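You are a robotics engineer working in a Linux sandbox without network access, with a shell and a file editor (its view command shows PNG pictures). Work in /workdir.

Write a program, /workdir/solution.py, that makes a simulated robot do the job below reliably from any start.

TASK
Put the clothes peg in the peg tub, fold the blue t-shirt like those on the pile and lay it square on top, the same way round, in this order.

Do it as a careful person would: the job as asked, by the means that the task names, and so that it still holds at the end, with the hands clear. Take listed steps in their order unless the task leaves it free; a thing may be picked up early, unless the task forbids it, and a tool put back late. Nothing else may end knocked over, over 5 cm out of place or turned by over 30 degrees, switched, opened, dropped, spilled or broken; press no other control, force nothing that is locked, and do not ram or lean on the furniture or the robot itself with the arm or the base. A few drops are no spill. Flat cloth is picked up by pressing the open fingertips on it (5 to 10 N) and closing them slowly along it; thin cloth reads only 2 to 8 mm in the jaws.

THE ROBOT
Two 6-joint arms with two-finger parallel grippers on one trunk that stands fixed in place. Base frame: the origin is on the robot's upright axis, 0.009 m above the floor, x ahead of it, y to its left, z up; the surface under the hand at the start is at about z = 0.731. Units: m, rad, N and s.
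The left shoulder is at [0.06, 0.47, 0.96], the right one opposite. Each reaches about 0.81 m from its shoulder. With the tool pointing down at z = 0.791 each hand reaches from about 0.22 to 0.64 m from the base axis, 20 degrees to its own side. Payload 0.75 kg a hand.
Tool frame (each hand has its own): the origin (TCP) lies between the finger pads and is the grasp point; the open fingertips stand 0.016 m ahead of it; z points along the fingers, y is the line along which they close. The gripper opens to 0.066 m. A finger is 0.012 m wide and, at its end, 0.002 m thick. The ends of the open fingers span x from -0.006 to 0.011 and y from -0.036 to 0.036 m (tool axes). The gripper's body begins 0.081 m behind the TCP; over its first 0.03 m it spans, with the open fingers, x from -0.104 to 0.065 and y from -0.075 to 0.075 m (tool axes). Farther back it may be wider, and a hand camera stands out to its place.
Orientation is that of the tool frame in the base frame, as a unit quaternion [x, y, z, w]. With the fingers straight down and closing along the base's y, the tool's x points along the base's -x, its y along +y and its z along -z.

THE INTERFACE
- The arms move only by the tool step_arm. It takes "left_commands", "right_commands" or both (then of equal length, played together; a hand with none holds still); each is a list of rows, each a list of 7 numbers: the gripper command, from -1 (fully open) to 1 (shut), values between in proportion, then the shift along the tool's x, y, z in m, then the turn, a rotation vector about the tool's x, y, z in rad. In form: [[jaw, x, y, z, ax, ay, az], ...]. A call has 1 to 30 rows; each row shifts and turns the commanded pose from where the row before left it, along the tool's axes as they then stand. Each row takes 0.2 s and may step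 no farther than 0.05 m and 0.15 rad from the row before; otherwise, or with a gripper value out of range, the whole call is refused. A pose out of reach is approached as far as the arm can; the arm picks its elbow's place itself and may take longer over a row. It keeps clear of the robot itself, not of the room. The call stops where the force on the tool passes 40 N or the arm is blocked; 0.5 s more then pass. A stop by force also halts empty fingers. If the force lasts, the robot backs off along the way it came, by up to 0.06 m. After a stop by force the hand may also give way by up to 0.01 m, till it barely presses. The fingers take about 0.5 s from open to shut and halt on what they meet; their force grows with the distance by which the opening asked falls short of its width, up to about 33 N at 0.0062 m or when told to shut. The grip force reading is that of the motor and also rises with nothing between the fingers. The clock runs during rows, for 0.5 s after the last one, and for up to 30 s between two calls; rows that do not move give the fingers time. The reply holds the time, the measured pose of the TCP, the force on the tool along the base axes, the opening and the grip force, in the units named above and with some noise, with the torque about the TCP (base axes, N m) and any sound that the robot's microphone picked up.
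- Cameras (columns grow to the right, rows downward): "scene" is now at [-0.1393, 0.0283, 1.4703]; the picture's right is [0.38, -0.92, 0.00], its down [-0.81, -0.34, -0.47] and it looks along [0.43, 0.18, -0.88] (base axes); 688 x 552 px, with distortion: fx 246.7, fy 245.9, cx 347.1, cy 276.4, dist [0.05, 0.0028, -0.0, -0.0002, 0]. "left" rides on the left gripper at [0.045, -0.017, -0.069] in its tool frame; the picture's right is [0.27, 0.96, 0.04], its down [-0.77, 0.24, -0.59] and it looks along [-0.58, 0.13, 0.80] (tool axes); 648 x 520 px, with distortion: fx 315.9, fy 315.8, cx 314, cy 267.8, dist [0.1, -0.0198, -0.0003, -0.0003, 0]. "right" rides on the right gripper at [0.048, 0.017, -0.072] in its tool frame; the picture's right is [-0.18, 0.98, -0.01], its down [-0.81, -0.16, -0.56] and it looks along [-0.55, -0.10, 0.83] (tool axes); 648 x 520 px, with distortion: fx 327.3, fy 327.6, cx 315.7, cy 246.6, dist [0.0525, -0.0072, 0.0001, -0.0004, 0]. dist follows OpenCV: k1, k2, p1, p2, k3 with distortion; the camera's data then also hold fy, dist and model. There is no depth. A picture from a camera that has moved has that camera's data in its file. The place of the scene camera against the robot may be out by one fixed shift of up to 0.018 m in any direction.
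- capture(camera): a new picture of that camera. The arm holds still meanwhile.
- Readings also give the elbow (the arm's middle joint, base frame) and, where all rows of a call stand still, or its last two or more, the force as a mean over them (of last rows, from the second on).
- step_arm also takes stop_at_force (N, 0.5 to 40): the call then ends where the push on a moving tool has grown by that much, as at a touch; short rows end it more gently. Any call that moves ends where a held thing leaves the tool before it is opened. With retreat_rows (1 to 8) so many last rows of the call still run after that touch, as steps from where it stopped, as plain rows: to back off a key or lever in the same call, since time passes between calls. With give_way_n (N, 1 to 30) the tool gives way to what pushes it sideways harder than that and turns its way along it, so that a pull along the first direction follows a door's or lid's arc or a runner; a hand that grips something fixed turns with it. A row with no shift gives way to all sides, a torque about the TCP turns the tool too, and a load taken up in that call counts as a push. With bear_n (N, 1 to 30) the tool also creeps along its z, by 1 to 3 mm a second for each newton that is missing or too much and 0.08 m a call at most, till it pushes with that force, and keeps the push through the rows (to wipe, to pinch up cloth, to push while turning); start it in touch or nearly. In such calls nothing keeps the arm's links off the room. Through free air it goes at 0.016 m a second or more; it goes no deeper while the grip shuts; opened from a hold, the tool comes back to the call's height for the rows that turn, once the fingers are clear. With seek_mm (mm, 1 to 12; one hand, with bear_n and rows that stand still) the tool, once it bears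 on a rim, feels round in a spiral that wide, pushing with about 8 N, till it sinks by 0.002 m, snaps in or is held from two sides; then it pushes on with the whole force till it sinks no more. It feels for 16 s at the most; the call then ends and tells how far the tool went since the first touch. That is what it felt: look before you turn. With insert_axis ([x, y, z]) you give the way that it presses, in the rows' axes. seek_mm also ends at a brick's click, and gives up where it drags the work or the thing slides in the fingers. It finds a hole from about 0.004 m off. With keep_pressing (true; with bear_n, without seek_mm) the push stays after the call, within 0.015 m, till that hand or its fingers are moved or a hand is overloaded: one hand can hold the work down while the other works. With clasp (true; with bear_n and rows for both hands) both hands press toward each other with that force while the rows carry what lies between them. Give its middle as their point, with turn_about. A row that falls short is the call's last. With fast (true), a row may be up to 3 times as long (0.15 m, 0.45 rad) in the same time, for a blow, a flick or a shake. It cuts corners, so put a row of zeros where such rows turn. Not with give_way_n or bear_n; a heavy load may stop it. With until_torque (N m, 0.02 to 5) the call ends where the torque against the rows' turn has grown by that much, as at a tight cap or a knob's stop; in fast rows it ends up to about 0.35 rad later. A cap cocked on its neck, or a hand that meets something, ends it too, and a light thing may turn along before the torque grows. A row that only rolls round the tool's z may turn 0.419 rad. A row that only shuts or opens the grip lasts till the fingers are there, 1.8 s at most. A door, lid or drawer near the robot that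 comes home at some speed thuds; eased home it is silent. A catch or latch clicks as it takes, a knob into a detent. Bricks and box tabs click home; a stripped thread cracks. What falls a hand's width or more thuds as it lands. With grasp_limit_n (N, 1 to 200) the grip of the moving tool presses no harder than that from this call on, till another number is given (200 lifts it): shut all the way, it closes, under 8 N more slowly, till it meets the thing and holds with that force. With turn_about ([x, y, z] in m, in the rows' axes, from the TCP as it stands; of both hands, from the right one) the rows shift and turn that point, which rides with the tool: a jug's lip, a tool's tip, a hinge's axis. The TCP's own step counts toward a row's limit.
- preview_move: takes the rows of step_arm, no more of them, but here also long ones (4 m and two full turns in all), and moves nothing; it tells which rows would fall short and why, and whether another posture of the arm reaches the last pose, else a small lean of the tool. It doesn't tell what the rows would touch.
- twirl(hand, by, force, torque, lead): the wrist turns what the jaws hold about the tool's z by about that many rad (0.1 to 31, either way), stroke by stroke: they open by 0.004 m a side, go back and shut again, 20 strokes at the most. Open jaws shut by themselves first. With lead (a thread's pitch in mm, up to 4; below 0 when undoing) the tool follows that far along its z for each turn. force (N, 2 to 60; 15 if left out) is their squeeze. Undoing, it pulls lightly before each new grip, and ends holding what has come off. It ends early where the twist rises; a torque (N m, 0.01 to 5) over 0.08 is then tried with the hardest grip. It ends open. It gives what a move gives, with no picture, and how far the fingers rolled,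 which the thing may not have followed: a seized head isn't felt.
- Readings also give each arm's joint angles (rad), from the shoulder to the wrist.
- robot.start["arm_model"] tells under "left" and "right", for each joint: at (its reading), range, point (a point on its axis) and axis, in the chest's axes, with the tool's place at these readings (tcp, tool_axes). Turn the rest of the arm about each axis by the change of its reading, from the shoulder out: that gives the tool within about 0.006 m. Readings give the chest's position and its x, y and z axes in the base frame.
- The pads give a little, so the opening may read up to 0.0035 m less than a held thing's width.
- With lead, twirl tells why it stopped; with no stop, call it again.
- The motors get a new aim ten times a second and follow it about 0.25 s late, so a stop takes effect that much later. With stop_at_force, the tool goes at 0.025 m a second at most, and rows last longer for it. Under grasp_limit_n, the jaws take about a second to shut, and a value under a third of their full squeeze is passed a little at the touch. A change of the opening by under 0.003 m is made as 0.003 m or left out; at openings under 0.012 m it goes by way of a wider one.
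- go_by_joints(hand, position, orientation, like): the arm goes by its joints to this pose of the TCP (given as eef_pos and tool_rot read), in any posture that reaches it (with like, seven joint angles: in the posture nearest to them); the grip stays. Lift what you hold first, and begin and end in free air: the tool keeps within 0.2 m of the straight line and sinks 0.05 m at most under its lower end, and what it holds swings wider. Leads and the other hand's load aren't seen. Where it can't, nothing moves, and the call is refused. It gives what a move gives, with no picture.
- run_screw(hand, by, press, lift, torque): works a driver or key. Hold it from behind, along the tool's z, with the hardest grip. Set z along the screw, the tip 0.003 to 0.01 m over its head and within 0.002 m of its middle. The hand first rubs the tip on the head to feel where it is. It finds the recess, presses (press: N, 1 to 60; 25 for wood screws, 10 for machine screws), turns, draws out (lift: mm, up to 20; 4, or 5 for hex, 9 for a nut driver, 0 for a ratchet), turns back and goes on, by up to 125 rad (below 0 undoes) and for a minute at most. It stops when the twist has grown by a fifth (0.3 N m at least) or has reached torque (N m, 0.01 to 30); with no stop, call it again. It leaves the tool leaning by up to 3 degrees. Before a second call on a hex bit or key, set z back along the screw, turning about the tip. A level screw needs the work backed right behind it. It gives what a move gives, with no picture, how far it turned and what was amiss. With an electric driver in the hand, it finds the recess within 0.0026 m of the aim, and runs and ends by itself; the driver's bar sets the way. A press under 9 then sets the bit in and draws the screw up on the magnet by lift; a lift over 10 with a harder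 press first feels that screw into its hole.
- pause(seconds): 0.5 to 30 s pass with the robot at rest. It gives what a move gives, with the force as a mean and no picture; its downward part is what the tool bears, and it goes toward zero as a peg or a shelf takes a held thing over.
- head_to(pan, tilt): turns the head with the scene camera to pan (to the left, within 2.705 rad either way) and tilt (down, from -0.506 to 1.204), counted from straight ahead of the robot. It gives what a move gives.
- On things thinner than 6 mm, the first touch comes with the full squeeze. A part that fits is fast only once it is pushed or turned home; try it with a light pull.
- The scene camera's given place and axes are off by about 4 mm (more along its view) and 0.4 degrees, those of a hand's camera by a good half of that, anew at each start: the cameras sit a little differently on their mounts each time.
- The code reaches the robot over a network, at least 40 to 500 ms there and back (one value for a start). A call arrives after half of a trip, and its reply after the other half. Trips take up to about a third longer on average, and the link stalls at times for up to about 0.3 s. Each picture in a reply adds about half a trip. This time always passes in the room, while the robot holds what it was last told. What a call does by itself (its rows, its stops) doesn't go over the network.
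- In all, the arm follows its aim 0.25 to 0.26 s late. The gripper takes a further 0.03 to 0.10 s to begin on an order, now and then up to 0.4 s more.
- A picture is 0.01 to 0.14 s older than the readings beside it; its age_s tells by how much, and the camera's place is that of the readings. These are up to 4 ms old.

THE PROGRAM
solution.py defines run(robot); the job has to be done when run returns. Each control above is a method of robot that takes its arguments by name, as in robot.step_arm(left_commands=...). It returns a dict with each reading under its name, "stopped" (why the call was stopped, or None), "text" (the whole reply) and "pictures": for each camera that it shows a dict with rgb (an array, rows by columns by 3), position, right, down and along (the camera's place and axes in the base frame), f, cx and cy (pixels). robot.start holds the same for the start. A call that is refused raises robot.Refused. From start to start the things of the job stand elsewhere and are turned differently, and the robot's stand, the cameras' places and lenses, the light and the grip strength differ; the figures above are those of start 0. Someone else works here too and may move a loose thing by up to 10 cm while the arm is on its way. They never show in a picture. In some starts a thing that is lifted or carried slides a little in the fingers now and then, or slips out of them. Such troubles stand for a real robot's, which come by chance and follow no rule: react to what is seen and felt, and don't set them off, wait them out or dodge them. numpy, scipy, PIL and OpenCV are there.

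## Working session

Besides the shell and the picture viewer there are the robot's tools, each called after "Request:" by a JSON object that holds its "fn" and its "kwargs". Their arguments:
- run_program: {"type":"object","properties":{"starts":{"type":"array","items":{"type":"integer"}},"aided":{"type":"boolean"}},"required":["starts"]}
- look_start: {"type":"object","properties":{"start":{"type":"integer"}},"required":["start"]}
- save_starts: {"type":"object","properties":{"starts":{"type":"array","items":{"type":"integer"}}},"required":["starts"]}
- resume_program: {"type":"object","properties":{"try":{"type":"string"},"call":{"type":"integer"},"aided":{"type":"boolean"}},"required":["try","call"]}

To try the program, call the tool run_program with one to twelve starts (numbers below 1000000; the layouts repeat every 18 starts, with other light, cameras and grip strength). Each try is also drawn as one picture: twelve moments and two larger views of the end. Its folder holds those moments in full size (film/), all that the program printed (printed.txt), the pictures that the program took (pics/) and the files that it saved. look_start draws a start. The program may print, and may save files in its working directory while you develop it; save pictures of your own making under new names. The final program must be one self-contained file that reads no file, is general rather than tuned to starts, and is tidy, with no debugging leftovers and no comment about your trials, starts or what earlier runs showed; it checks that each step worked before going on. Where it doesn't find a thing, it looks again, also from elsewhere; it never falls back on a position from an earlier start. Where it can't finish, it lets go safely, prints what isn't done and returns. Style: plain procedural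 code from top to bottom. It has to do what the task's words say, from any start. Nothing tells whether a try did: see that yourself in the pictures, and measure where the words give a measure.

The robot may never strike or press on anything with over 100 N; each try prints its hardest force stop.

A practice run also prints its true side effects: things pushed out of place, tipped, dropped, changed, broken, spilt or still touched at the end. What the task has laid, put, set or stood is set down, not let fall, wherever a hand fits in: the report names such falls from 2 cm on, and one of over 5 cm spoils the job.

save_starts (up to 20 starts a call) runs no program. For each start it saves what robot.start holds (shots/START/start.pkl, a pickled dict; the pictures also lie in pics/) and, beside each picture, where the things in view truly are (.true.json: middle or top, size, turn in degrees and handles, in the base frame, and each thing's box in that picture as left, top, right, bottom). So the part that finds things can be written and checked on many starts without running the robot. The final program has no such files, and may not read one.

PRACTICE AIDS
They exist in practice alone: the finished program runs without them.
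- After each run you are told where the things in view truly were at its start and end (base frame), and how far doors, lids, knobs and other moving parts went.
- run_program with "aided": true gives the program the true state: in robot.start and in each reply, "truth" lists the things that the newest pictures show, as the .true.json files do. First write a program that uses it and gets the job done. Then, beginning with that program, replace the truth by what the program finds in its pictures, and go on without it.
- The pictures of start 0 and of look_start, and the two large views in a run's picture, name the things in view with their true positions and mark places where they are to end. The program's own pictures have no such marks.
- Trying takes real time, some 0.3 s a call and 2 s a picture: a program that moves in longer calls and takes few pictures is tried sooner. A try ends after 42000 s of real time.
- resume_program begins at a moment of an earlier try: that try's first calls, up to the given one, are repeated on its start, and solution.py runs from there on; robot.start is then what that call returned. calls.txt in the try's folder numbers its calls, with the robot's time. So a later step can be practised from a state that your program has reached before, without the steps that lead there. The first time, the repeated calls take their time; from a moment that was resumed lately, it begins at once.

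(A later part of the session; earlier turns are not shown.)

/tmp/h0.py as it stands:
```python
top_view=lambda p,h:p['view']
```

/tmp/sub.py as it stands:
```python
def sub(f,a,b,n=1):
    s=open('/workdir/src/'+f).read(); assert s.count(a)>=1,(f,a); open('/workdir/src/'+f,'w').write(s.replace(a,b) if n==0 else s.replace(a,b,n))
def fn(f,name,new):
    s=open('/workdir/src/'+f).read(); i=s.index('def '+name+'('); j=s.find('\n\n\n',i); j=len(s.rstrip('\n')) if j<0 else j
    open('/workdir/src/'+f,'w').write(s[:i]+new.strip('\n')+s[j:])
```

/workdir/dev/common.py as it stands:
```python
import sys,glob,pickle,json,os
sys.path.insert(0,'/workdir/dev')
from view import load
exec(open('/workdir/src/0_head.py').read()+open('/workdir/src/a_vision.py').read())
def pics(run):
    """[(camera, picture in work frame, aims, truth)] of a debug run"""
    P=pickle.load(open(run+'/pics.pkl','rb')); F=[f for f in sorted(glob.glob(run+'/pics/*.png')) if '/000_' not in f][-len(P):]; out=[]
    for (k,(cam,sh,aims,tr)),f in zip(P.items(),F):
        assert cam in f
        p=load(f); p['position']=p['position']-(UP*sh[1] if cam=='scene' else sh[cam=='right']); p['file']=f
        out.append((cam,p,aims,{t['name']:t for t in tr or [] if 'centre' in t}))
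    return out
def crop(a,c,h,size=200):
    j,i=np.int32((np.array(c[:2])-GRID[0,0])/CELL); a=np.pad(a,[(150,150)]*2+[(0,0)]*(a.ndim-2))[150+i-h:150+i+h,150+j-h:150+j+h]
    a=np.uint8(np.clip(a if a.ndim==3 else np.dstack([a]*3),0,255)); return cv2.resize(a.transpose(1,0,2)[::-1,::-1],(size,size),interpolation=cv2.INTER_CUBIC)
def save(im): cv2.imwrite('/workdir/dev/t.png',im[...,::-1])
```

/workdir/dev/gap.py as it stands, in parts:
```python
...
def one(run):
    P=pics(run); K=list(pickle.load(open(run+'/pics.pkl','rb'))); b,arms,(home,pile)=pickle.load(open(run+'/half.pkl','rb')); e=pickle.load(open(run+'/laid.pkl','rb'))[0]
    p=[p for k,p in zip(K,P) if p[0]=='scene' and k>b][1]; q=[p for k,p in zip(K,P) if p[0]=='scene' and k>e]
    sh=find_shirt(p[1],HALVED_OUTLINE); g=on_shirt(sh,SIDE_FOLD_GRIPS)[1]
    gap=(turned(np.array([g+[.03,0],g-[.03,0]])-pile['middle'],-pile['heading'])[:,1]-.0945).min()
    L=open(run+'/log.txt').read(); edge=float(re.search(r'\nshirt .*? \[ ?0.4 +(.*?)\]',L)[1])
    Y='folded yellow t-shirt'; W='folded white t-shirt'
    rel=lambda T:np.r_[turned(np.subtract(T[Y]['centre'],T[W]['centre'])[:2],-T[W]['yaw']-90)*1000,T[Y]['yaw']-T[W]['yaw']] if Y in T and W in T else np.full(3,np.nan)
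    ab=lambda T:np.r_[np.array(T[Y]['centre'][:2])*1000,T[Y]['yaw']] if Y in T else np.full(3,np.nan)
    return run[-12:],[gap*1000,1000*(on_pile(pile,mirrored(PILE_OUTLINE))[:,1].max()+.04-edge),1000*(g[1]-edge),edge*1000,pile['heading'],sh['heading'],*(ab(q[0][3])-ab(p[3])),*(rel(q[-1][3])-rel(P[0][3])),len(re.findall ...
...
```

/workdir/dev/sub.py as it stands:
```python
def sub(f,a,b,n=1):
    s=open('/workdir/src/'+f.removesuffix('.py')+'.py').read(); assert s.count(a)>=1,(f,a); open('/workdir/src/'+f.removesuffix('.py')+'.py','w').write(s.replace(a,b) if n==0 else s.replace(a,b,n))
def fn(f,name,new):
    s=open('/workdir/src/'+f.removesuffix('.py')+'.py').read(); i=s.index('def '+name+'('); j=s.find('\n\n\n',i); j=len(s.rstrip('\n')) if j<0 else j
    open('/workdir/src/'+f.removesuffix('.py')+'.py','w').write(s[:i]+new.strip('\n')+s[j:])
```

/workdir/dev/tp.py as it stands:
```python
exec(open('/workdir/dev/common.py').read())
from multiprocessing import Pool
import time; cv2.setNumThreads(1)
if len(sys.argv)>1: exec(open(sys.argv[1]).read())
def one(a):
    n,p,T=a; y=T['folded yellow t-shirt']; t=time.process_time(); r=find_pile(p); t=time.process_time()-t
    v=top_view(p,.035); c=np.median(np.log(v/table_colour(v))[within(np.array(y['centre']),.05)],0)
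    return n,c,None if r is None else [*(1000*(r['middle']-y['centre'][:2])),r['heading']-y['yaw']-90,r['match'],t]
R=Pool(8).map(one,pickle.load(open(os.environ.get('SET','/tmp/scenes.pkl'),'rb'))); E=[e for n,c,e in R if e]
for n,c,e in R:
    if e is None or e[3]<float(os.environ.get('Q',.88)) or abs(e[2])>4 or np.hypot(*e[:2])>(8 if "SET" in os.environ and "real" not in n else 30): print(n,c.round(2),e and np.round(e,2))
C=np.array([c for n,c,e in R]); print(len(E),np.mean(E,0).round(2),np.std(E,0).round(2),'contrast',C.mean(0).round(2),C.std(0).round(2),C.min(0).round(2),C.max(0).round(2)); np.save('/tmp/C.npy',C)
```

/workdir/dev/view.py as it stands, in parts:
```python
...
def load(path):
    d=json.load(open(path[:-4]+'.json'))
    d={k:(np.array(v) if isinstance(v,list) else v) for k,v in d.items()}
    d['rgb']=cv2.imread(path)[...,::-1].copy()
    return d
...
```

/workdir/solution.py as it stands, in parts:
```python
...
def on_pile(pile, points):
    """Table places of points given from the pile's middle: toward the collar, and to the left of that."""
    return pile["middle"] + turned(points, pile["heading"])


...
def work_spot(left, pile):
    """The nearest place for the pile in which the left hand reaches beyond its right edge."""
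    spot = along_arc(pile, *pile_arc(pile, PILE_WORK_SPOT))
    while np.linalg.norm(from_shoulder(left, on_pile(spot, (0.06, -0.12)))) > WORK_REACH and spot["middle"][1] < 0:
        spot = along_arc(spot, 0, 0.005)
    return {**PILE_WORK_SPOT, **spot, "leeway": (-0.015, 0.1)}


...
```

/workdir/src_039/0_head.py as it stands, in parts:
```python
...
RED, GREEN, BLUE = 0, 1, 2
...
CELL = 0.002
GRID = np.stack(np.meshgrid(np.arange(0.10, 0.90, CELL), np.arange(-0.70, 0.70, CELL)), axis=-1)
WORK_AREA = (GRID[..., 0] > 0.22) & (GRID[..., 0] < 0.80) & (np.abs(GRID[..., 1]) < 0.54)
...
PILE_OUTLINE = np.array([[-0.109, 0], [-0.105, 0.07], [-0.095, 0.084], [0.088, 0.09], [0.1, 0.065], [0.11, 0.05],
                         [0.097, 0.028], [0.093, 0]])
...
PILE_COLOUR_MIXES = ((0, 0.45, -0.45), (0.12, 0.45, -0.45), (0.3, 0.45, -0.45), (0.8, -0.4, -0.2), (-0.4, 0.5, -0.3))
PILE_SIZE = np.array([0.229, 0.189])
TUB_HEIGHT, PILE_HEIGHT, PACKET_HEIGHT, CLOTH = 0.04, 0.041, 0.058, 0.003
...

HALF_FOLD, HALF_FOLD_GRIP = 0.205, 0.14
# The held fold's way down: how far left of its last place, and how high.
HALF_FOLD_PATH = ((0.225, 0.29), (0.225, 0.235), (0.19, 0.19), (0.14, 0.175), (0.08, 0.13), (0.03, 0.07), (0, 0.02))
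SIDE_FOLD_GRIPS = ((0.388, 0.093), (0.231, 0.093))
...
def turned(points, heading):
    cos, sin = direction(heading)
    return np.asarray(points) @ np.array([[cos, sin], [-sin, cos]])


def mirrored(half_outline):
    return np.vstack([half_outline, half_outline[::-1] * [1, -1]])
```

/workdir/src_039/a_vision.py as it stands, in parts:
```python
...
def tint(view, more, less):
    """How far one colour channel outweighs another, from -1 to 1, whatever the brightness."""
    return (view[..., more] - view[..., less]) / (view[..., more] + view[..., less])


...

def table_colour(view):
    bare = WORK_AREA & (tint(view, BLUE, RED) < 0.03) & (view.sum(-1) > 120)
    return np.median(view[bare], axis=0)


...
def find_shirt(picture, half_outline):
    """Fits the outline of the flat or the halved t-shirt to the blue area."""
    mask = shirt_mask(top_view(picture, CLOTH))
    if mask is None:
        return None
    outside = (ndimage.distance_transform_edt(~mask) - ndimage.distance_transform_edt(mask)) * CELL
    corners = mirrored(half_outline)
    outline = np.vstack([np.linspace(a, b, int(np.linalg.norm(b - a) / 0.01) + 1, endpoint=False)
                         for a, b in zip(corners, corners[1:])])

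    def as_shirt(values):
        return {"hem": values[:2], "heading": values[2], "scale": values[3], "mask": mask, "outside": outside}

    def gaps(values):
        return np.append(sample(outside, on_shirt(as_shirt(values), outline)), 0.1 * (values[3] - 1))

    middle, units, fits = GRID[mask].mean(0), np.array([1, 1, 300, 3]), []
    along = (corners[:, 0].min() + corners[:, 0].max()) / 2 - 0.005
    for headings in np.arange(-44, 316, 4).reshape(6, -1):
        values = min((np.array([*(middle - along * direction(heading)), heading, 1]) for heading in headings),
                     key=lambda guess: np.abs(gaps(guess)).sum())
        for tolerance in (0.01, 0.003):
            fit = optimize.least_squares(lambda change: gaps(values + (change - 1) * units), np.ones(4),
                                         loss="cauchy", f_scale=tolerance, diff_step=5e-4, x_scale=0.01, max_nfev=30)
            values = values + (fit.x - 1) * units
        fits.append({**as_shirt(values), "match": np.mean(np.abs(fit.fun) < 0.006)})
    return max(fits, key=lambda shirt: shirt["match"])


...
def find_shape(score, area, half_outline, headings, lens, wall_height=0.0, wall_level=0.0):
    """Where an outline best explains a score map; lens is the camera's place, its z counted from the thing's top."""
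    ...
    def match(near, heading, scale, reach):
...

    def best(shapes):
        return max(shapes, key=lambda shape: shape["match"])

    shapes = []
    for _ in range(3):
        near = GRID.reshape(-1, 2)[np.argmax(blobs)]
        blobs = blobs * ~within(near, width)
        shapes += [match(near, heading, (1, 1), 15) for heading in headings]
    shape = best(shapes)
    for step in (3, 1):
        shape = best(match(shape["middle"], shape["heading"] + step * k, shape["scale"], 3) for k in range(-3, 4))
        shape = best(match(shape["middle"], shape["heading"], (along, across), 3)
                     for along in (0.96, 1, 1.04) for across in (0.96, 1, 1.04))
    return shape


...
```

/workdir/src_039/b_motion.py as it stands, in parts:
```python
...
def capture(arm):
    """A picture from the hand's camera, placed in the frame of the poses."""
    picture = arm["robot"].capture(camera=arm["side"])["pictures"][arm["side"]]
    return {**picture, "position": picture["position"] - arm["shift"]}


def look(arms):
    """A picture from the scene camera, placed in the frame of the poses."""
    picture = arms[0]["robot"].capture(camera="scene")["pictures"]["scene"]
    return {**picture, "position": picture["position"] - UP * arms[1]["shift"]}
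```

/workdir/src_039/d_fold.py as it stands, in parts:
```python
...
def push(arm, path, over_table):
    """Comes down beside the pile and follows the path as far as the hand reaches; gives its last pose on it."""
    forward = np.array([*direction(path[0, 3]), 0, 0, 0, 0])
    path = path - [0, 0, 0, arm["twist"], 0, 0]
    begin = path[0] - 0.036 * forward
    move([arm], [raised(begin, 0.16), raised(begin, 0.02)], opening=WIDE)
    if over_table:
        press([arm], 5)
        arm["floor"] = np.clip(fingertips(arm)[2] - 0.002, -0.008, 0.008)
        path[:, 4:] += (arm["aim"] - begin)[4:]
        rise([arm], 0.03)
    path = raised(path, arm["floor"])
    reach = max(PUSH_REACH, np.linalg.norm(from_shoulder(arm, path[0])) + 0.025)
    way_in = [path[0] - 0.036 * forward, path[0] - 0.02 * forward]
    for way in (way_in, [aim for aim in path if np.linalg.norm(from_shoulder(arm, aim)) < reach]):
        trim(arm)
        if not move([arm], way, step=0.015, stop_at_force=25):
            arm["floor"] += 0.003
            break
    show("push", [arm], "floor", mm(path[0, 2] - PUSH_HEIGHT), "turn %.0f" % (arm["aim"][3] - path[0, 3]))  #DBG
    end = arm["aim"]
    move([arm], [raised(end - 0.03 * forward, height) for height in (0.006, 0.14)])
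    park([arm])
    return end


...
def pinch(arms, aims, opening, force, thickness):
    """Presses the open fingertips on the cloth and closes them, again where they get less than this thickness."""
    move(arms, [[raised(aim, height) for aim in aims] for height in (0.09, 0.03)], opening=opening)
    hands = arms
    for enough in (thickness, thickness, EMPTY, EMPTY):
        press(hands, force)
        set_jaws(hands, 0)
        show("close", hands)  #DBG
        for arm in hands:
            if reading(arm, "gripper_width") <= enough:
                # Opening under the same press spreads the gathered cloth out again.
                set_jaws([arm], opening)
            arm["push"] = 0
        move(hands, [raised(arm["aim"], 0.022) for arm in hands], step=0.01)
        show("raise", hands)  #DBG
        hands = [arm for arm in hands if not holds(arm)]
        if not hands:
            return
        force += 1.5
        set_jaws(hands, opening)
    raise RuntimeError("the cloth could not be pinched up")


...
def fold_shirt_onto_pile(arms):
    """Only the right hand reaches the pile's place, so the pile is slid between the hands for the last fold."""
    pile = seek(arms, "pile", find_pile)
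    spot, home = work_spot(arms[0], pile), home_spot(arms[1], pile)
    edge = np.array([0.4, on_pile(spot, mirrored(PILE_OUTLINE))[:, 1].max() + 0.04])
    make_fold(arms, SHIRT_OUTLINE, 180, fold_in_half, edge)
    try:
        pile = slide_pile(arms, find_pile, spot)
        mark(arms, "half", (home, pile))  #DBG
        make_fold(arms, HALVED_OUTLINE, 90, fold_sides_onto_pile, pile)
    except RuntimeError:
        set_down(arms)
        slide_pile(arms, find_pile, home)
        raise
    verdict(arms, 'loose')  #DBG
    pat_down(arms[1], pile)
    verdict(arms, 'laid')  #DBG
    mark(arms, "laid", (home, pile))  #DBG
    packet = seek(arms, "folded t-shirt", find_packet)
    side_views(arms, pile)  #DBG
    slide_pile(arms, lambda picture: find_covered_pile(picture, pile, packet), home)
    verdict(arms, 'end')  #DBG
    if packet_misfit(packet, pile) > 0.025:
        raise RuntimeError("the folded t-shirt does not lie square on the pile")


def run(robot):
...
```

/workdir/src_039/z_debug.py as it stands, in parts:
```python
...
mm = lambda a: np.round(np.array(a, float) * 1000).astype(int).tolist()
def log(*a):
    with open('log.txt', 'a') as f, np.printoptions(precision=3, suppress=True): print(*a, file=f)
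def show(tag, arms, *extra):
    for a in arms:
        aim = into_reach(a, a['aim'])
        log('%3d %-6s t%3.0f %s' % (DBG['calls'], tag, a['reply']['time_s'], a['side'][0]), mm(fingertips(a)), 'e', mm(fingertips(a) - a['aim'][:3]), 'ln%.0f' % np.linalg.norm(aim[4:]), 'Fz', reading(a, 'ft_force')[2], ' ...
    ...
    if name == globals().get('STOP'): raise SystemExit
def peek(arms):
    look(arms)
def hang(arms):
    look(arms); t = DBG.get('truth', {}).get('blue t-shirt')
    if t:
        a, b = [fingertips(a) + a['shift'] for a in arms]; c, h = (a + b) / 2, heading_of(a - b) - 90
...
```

```bash
cd /workdir && python3 - <<'E'
exec(open('/workdir/dev/sub.py').read())
import re
s=open('src/0_head.py').read()
s=re.sub(r'PILE_COLOUR_MIXES = .*\n','''PILE_CREASES = (np.array([[0.08, 0.089], [-0.095, 0.086], [-0.111, 0.07], [-0.116, 0]]),
                np.array([[0.046, 0], [0.05, 0.02], [0.062, 0.036], [0.094, 0.055], [0.085, 0.025], [0.083, 0]]))
''',s); open('src/0_head.py','w').write(s)
fn('a_vision','find_pile','''
def find_pile_creases(view):
    """The pile by the dark lines of its top shirt's collar and edges, whatever its colour."""
    shade = cv2.GaussianBlur(np.log(view[..., [RED, GREEN]]).mean(-1), (0, 0), 1)
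    creases = np.minimum(cv2.morphologyEx(shade, cv2.MORPH_BLACKHAT, np.ones((7, 7))), 0.08)
    creases, piles = cv2.GaussianBlur(creases, (0, 0), 1), []
    for heading in range(-60, 61, 2):
        drawing = np.zeros((151, 151), np.float32)
        lines = [np.int32(np.round(turned(mirrored(line), heading) / CELL)) + 75 for line in PILE_CREASES]
        weight = cv2.dilate(cv2.fillConvexPoly(drawing.copy(), cv2.convexHull(np.vstack(lines)), 1), np.ones((7, 7)))
        drawing = cv2.GaussianBlur(cv2.polylines(drawing, lines, False, 1), (0, 0), 1.7)
        result = np.pad(cv2.matchTemplate(creases, drawing, cv2.TM_CCOEFF_NORMED, mask=weight), 75)
        _, quality, _, (column, row) = cv2.minMaxLoc(np.where(WORK_AREA & (np.abs(result) <= 1), result, 0))
        piles.append({"match": quality, "middle": GRID[row, column], "heading": heading})
    pile = best_match(piles)
    return pile if pile["match"] > 0.48 else None


def find_pile(picture):
    """The pile's top shirt, heading away to its collar: by its yellow, or by its creases on a table of like colour."""
    view = top_view(picture, PILE_HEIGHT - 0.006)
    contrast = np.log(view / table_colour(view))
    yellowness = np.clip(contrast[..., GREEN] - contrast[..., BLUE], 0, 1.3) * (tint(view, GREEN, BLUE) > 0.05)
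    pile = find_shape(yellowness, WORK_AREA, PILE_OUTLINE, range(-180, 180, 6), picture["position"])
    if pile["match"] < 0.78 or abs(pile["heading"]) > 60:
        return find_pile_creases(view)
    return pile if pile["match"] > 0.92 else find_pile_creases(view) or pile
''')
sub('a_vision','''    def best(shapes):
        return max(shapes, key=lambda shape: shape["match"])

''','')
sub('a_vision','shape = best(shapes)','shape = best_match(shapes)')
sub('a_vision','''        shape = best(match(shape["middle"], shape["heading"] + step * k, shape["scale"], 3) for k in range(-3, 4))
        shape = best(match(shape["middle"], shape["heading"], (along, across), 3)
                     for along''','''        shape = best_match(match(shape["middle"], shape["heading"] + step * k, shape["scale"], 3) for k in range(-3, 4))
        shape = best_match(match(shape["middle"], shape["heading"], (along, across), 3)
                           for along''')
sub('a_vision','return max(fits, key=lambda shirt: shirt["match"])','return best_match(fits)')
sub('a_vision','def table_colour(','''def best_match(shapes):
    return max(shapes, key=lambda shape: shape["match"])


def table_colour(''')
E
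cat > /tmp/mid.py <<'E'
exec(open('/workdir/dev/common.py').read())
from multiprocessing import Pool
cv2.setNumThreads(1)
def one(run):
    P=pics(run); K=list(pickle.load(open(run+'/pics.pkl','rb'))); b=pickle.load(open(run+'/half.pkl','rb'))[0]
    S=[(k,p) for k,p in zip(K,P) if p[0]=='scene']; i=[k>b for k,p in S].index(True); o=[]
    for k,p in S[i-1:i+1]:
        y=p[3]['folded yellow t-shirt']; a=find_pile(p[1]); c=find_pile_creases(top_view(p[1],.035))
        f=lambda r:[*(1000*(r['middle']-y['centre'][:2])),r['heading']-y['yaw']-90,r['match']] if r else [np.nan]*4
        o.append((run[-12:],f(a)+f(c)))
    return o
R=sum(Pool(2).map(one,[r for r in sorted(glob.glob('/workdir/runs/03[1357]*')) if os.path.exists(r+'/half.pkl')]),[]); A=np.array([r for n,r in R])
for n,r in R:
    if not r[7]>.53 or np.hypot(r[0]-r[4],r[1]-r[5])>7: print(n,np.round(r,2))
print(len(A),np.nanmean(A,0).round(2),np.nanstd(A,0).round(2))
E
python3 /tmp/mid.py; SET=/tmp/hard.pkl Q=.5 python3 dev/tp.py /tmp/h0.py | tail; Q=.55 python3 dev/tp.py | tail
```

```text
58 [-1.59  2.88  0.43  0.64  2.43] [5.08 2.77 0.85 0.05 0.06] contrast [ 0.05  0.03 -0.02] [0.1  0.12 0.16] [-0.17 -0.24 -0.33] [0.31 0.35 0.45]
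338 [ 0.15  0.11 -0.23] [-1.    4.    0.    0.55  2.41]
380 [0.13 0.04 0.06] [-20.     5.     1.     0.54   2.44]
178 [-10.68   3.37   0.65   0.91   1.26] [5.94 5.08 0.66 0.11 0.47] contrast [ 0.03  0.05 -0.52] [0.11 0.11 0.24] [-0.29 -0.24 -1.28] [0.32 0.33 0.07]multiprocessing.pool.RemoteTraceback: 
"""
Traceback (most recent call last):
  File "/tmp/mid.py", line 8, in one
    y=p[3]['folded yellow t-shirt']; a=find_pile(p[1]); c=find_pile_creases(top_view(p[1],.035))
      ~~~~^^^^^^^^^^^^^^^^^^^^^^^^^
KeyError: 'folded yellow t-shirt'
"""

The above exception was the direct cause of the following exception:

Traceback (most recent call last):
  File "/tmp/mid.py", line 12, in <module>
    R=sum(Pool(2).map(one,[r for r in sorted(glob.glob('/workdir/runs/03[1357]*')) if os.path.exists(r+'/half.pkl')]),[]); A=np.array([r for n,r in R])
          ~~~~~~~~~~~^^^^^^^^^^^^^^^^^^^^^^^^^^^^^^^^^^^^^^^^^^^^^^^^^^^^^^^^^^^^^^^^^^^^^^^^^^^^^^^^^^^^^^^^^^^^^^^^
KeyError: 'folded yellow t-shirt'
```

```bash
cd /workdir && sed -i "s/y=p\[3\]\['folded yellow t-shirt'\]; a=find_pile(p\[1\]);/a=find_pile(p[1]); y=p[3].get('folded yellow t-shirt') or {'centre':a['middle']+[.01,-.003],'yaw':a['heading']-90};/" /tmp/mid.py && python3 /tmp/mid.py 2>&1 | tail -15
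```

```text
035_start400 [-13.     0.     1.     0.95 -13.     8.    -1.     0.58]
035_start400 [-10.     3.     0.     0.93  -8.    29.    -8.     0.57]
035_start401 [-13.    10.     1.     0.96 -11.    18.     0.     0.57]
035_start403 [-10.     3.     0.     0.95 -12.    13.    -3.     0.63]
035_start403 [-10.     3.     0.     0.95 -12.    11.    -3.     0.59]
035_start406 [-17.     3.     1.     0.95 -17.    15.    -2.     0.6 ]
037_start416 [-17.     4.     0.     0.97 -17.    12.    -3.     0.58]
037_start416 [-10.     3.     0.     0.96 -10.    11.    -3.     0.57]
037_start418 [-17.     8.     1.     0.97 -15.    16.    -1.     0.53]
037_start418 [-10.     3.     0.     0.96 -10.    21.    -7.     0.56]
037_start419 [-4.   -4.    1.    0.96 -4.    8.   -2.    0.57]
037_start422 [-6.    4.    1.    0.96 -4.    8.    1.    0.52]
037_start424 [-21.     2.     1.     0.97 -21.    12.     0.     0.58]
037_start425 [-17.     0.     1.     0.96 -15.    10.    -2.     0.55]
94 [-11.45   2.4    0.41   0.91 -11.1    6.39  -0.34   0.58] [4.72 3.93 0.71 0.12 4.99 7.35 2.72 0.05]
```

```bash
cd /workdir && cat > /tmp/mkmid.py <<'E'
exec(open('/workdir/dev/common.py').read())
from multiprocessing import Pool
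cv2.setNumThreads(1)
def one(run):
    P=pics(run); K=list(pickle.load(open(run+'/pics.pkl','rb'))); b=pickle.load(open(run+'/half.pkl','rb'))[0]
    S=[(k,p) for k,p in zip(K,P) if p[0]=='scene']; i=[k>b for k,p in S].index(True); o=[]
    for k,p in S[i-1:i+1]:
        r=find_pile(p[1])
        if r['match']>.92: o.append((run[-12:],{'view':np.float16(top_view(p[1],.035)),'position':p[1]['position']},{'folded yellow t-shirt':{'centre':[*r['middle'],0],'yaw':r['heading']-90}}))
    return o
R=sum(Pool(2).map(one,[r for r in sorted(glob.glob('/workdir/runs/03[1357]*')) if os.path.exists(r+'/half.pkl')]),[]); pickle.dump(R,open('/tmp/mid.pkl','wb'))
a,b=[],[]
for n in('035_start400','037_start418','037_start419','035_start406','037_start416'):
    _,p,T=[r for r in R if r[0]==n][-1]; v=np.float32(p['view']); c=T['folded yellow t-shirt']['centre']
    sh=cv2.GaussianBlur(np.log(v[...,:2]).mean(-1),(0,0),1); a.append(crop(v,c,80,280)); b.append(crop(cv2.morphologyEx(sh,cv2.MORPH_BLACKHAT,np.ones((7,7)))/.08*255,c,80,280))
save(np.vstack([np.hstack(a),np.hstack(b)]))
E
python3 /tmp/mkmid.py
```

```text
(no output)
```

View /workdir/dev/t.png

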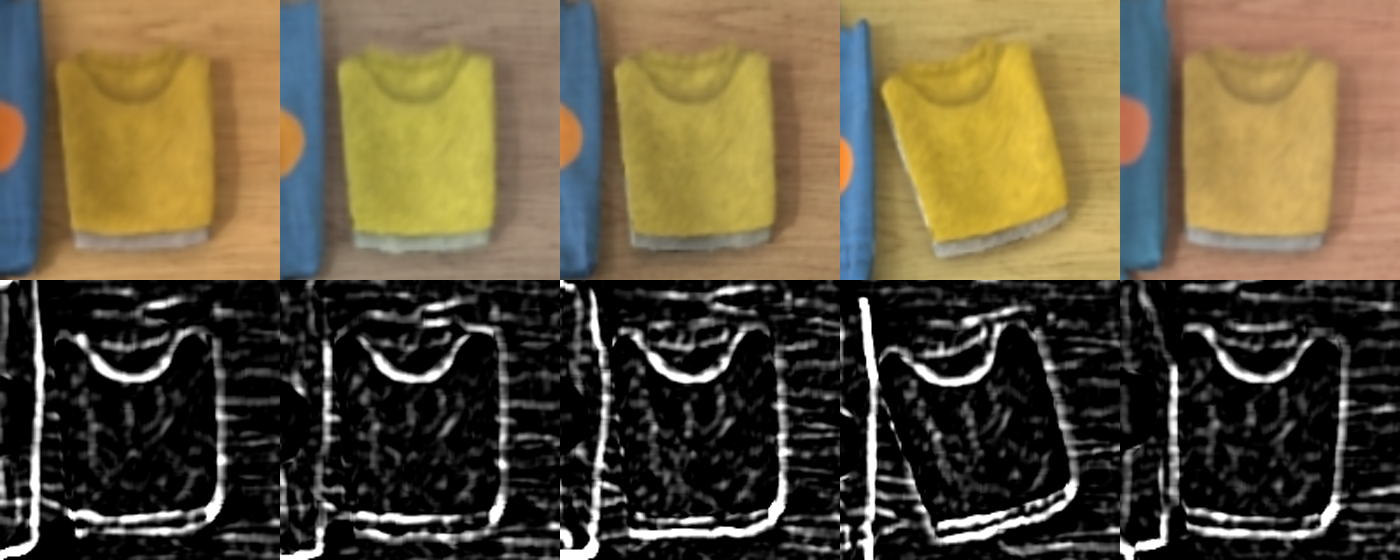

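```bash
cd /workdir && python3 - <<'E'
exec(open('/workdir/dev/sub.py').read())
sub('a_vision','''    creases, piles = cv2''','''    creases[ndimage.binary_dilation(tint(view, BLUE, RED) > 0.12, iterations=4)] = 0
    creases, piles = cv2''')
sub('a_vision','turned(mirrored(line), heading)','turned(line, heading)')
import re
s=open('src/0_head.py').read()
s=re.sub(r'PILE_CREASES = .*\n.*\n','',s)
s=s.replace('PILE_SIZE =','''# The dark lines on the pile's top shirt: round its sides and fold, and round its collar.
PILE_CREASES = (((0.08, 0.089), (-0.097, 0.086), (-0.11, 0.075), (-0.116, 0), (-0.111, -0.07), (-0.095, -0.087),
                 (0.08, -0.092)),
                ((0.094, 0.058), (0.062, 0.04), (0.05, 0.022), (0.046, 0.002), (0.05, -0.018), (0.062, -0.033),
                 (0.094, -0.052), (0.085, -0.022), (0.083, 0.002), (0.085, 0.028), (0.094, 0.058)))
PILE_SIZE ='''); open('src/0_head.py','w').write(s)
E
cat > /tmp/h2.py <<'E'
top_view=lambda p,h:np.float32(p['view'])
find_pile=lambda p:find_pile_creases(top_view(p,0))
E
for s in mid hard; do SET=/tmp/$s.pkl Q=.52 python3 dev/tp.py /tmp/h2.py | tail -8; done
```

```text
031_start362 [-0.11  0.02 -0.97] [ 0.   -4.    0.    0.51  1.13]
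031_start369 [ 0.14  0.13 -0.22] [-2.   10.   -2.    0.6   1.13]
035_start396 [ 0.21  0.17 -0.31] [ 2.   -2.    1.    0.5   1.16]
035_start398 [ 0.15  0.17 -0.35] None
035_start398 [ 0.13  0.15 -0.37] [ 0.   -6.    1.    0.51  1.15]
81 [ 0.57 -0.64 -0.17  0.6   1.14] [1.23 2.93 1.32 0.05 0.03] contrast [ 0.03  0.06 -0.56] [0.11 0.11 0.21] [-0.21 -0.22 -0.97] [ 0.22  0.3  -0.17]
58 [-1.48  1.64 -0.09  0.66  1.22] [5.07 2.83 0.99 0.05 0.04] contrast [ 0.05  0.03 -0.02] [0.1  0.12 0.16] [-0.17 -0.24 -0.33] [0.31 0.35 0.45]
```

```bash
cd /workdir && sed -i 's/pile\["match"\] > 0.48/pile["match"] > 0.46/' src/a_vision.py && python3 dev/b.py final && python3 - <<'E'
import pickle
exec(open('/workdir/solution.py').read())
L={}
for n,p,T in pickle.load(open('/tmp/scenes.pkl','rb')): L[int(n)%18]=T
left={'shift':np.array([.01,-.003,0]),'shoulder':np.array([.06,.47,.96])}
for k in sorted(L):
    T=L[k]; y=T['folded yellow t-shirt']; pile={'middle':np.array(y['centre'][:2])-[.01,-.003],'heading':y['yaw']+90}
    s=work_spot(left,pile); e=on_pile(s,mirrored(PILE_OUTLINE))[:,1].max()+.04; e2=on_pile(s,[(.09,.13),(-.07,.145)])[:,1].max()
    ob=sorted((round(t['centre'][1]-max(t['size'][:2])/2,3),t['centre'][0],n) for n,t in T.items() if 'size' in t and t['centre'][1]>.2 and n!='clothes peg')[:3]
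    print(k,s['middle'].round(3),round(s['heading']),'edge %.3f new %.3f hang y %.3f'%(e,e2,e2+.225),ob)
E
```

```text
unused [] long [] lines 986
0 [ 0.376 -0.081] 4 edge 0.055 new 0.059 hang y 0.284 [(0.318, 0.525, 'peg tub'), (0.448, 0.29, 'oil bottle'), (0.466, 0.403, 'vinegar bottle')]
1 [ 0.368 -0.087] -1 edge 0.041 new 0.060 hang y 0.285 [(0.324, 0.457, 'peg tub'), (0.398, 0.283, 'oil bottle'), (0.451, 0.372, 'vinegar bottle')]
2 [ 0.372 -0.084] 1 edge 0.047 new 0.060 hang y 0.285 [(0.306, 0.541, 'peg tub'), (0.452, 0.385, 'oil bottle'), (0.457, 0.465, 'vinegar bottle')]
3 [ 0.369 -0.088] -2 edge 0.040 new 0.060 hang y 0.285 [(0.316, 0.563, 'peg tub'), (0.414, 0.339, 'oil bottle'), (0.414, 0.426, 'vinegar bottle')]
4 [ 0.376 -0.08 ] 4 edge 0.056 new 0.060 hang y 0.285 [(0.241, 0.566, 'peg tub'), (0.399, 0.25, 'shaker cap'), (0.425, 0.375, 'vinegar bottle')]
5 [ 0.375 -0.085] 4 edge 0.050 new 0.056 hang y 0.281 [(0.364, 0.472, 'vinegar bottle'), (0.395, 0.262, 'shaker cap'), (0.399, 0.375, 'oil bottle')]
6 [ 0.369 -0.089] -2 edge 0.038 new 0.058 hang y 0.283 [(0.213, 0.588, 'peg tub'), (0.354, 0.507, 'vinegar bottle'), (0.374, 0.403, 'oil bottle')]
7 [ 0.406 -0.066] 21 edge 0.089 new 0.087 hang y 0.312 [(0.294, 0.492, 'peg tub'), (0.449, 0.293, 'oil bottle'), (0.479, 0.393, 'vinegar bottle')]
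8 [ 0.345 -0.102] -14 edge 0.042 new 0.056 hang y 0.281 [(0.302, 0.546, 'peg tub'), (0.4, 0.353, 'oil bottle'), (0.406, 0.444, 'vinegar bottle')]
9 [ 0.392 -0.075] 12 edge 0.071 new 0.071 hang y 0.296 [(0.299, 0.397, 'peg tub'), (0.444, 0.438, 'vinegar bottle'), (0.447, 0.208, 'shaker cap')]
10 [ 0.394 -0.074] 15 edge 0.077 new 0.076 hang y 0.301 [(0.282, 0.57, 'peg tub'), (0.394, 0.34, 'oil bottle'), (0.427, 0.254, 'shaker cap')]
11 [ 0.36  -0.093] -8 edge 0.044 new 0.061 hang y 0.286 [(0.238, 0.514, 'peg tub'), (0.319, 0.366, 'oil bottle'), (0.355, 0.442, 'vinegar bottle')]
12 [ 0.383 -0.08 ] 7 edge 0.060 new 0.060 hang y 0.285 [(0.318, 0.472, 'peg tub'), (0.438, 0.323, 'oil bottle'), (0.448, 0.427, 'vinegar bottle')]
13 [ 0.355 -0.097] -8 edge 0.040 new 0.057 hang y 0.282 [(0.318, 0.456, 'peg tub'), (0.427, 0.356, 'oil bottle'), (0.447, 0.241, 'shaker cap')]
14 [ 0.363 -0.09 ] -6 edge 0.043 new 0.061 hang y 0.286 [(0.218, 0.555, 'peg tub'), (0.307, 0.366, 'oil bottle'), (0.344, 0.289, 'shaker cap')]
15 [ 0.358 -0.093] -8 edge 0.044 new 0.061 hang y 0.286 [(0.37, 0.345, 'oil bottle'), (0.428, 0.493, 'vinegar bottle'), (0.435, 0.245, 'shaker cap')]
16 [ 0.392 -0.073] 14 edge 0.076 new 0.075 hang y 0.300 [(0.326, 0.534, 'peg tub'), (0.376, 0.33, 'oil bottle'), (0.452, 0.465, 'vinegar bottle')]
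17 [ 0.383 -0.08 ] 12 edge 0.067 new 0.066 hang y 0.291 [(0.288, 0.531, 'peg tub'), (0.375, 0.334, 'oil bottle'), (0.377, 0.244, 'shaker cap')]
```

```bash
cd /workdir && python3 - <<'E'
exec(open('/workdir/dev/sub.py').read())
sub('0_head','''HALF_FOLD, HALF_FOLD_GRIP = 0.205, 0.14
''','''HALF_FOLD, HALF_FOLD_GRIP = 0.205, 0.14
ROOM_BESIDE_PILE = ((0.09, 0.13), (-0.07, 0.143))
''')
sub('d_fold','on_pile(spot, mirrored(PILE_OUTLINE))[:, 1].max() + 0.04]','on_pile(spot, ROOM_BESIDE_PILE)[:, 1].max()]')
sub('d_fold','''        show("close", hands)  #DBG
''','''        show("close", hands)  #DBG
        peek(arms)  #DBG
''')
sub('d_fold','''    end = arm["aim"]
''','''    peek(DBG["arms"]); capture(arm)  #DBG
    end = arm["aim"]
''')
fn('z_debug','peek','''
def peek(arms):
    DBG['truth'], old = {}, DBG['truth']; look(arms); T = DBG['truth']; DBG['truth'] = {**old, **T}
    log('PEEK', *[(n[7], mm(T[n]['centre']), T[n]['yaw'] + 90, T[n]['tilt']) for n in ('folded yellow t-shirt', 'folded white t-shirt') if n in T])
''')
E
cat > /tmp/x.py <<'E'
VARIANTS={437:dict(ROOM_BESIDE_PILE=((.088,.13),(-.095,.124)))}
E
python3 dev/b.py /tmp/x.py
```

```text
UNDEFINED ['verdict', 'side_views', 'piles']
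```

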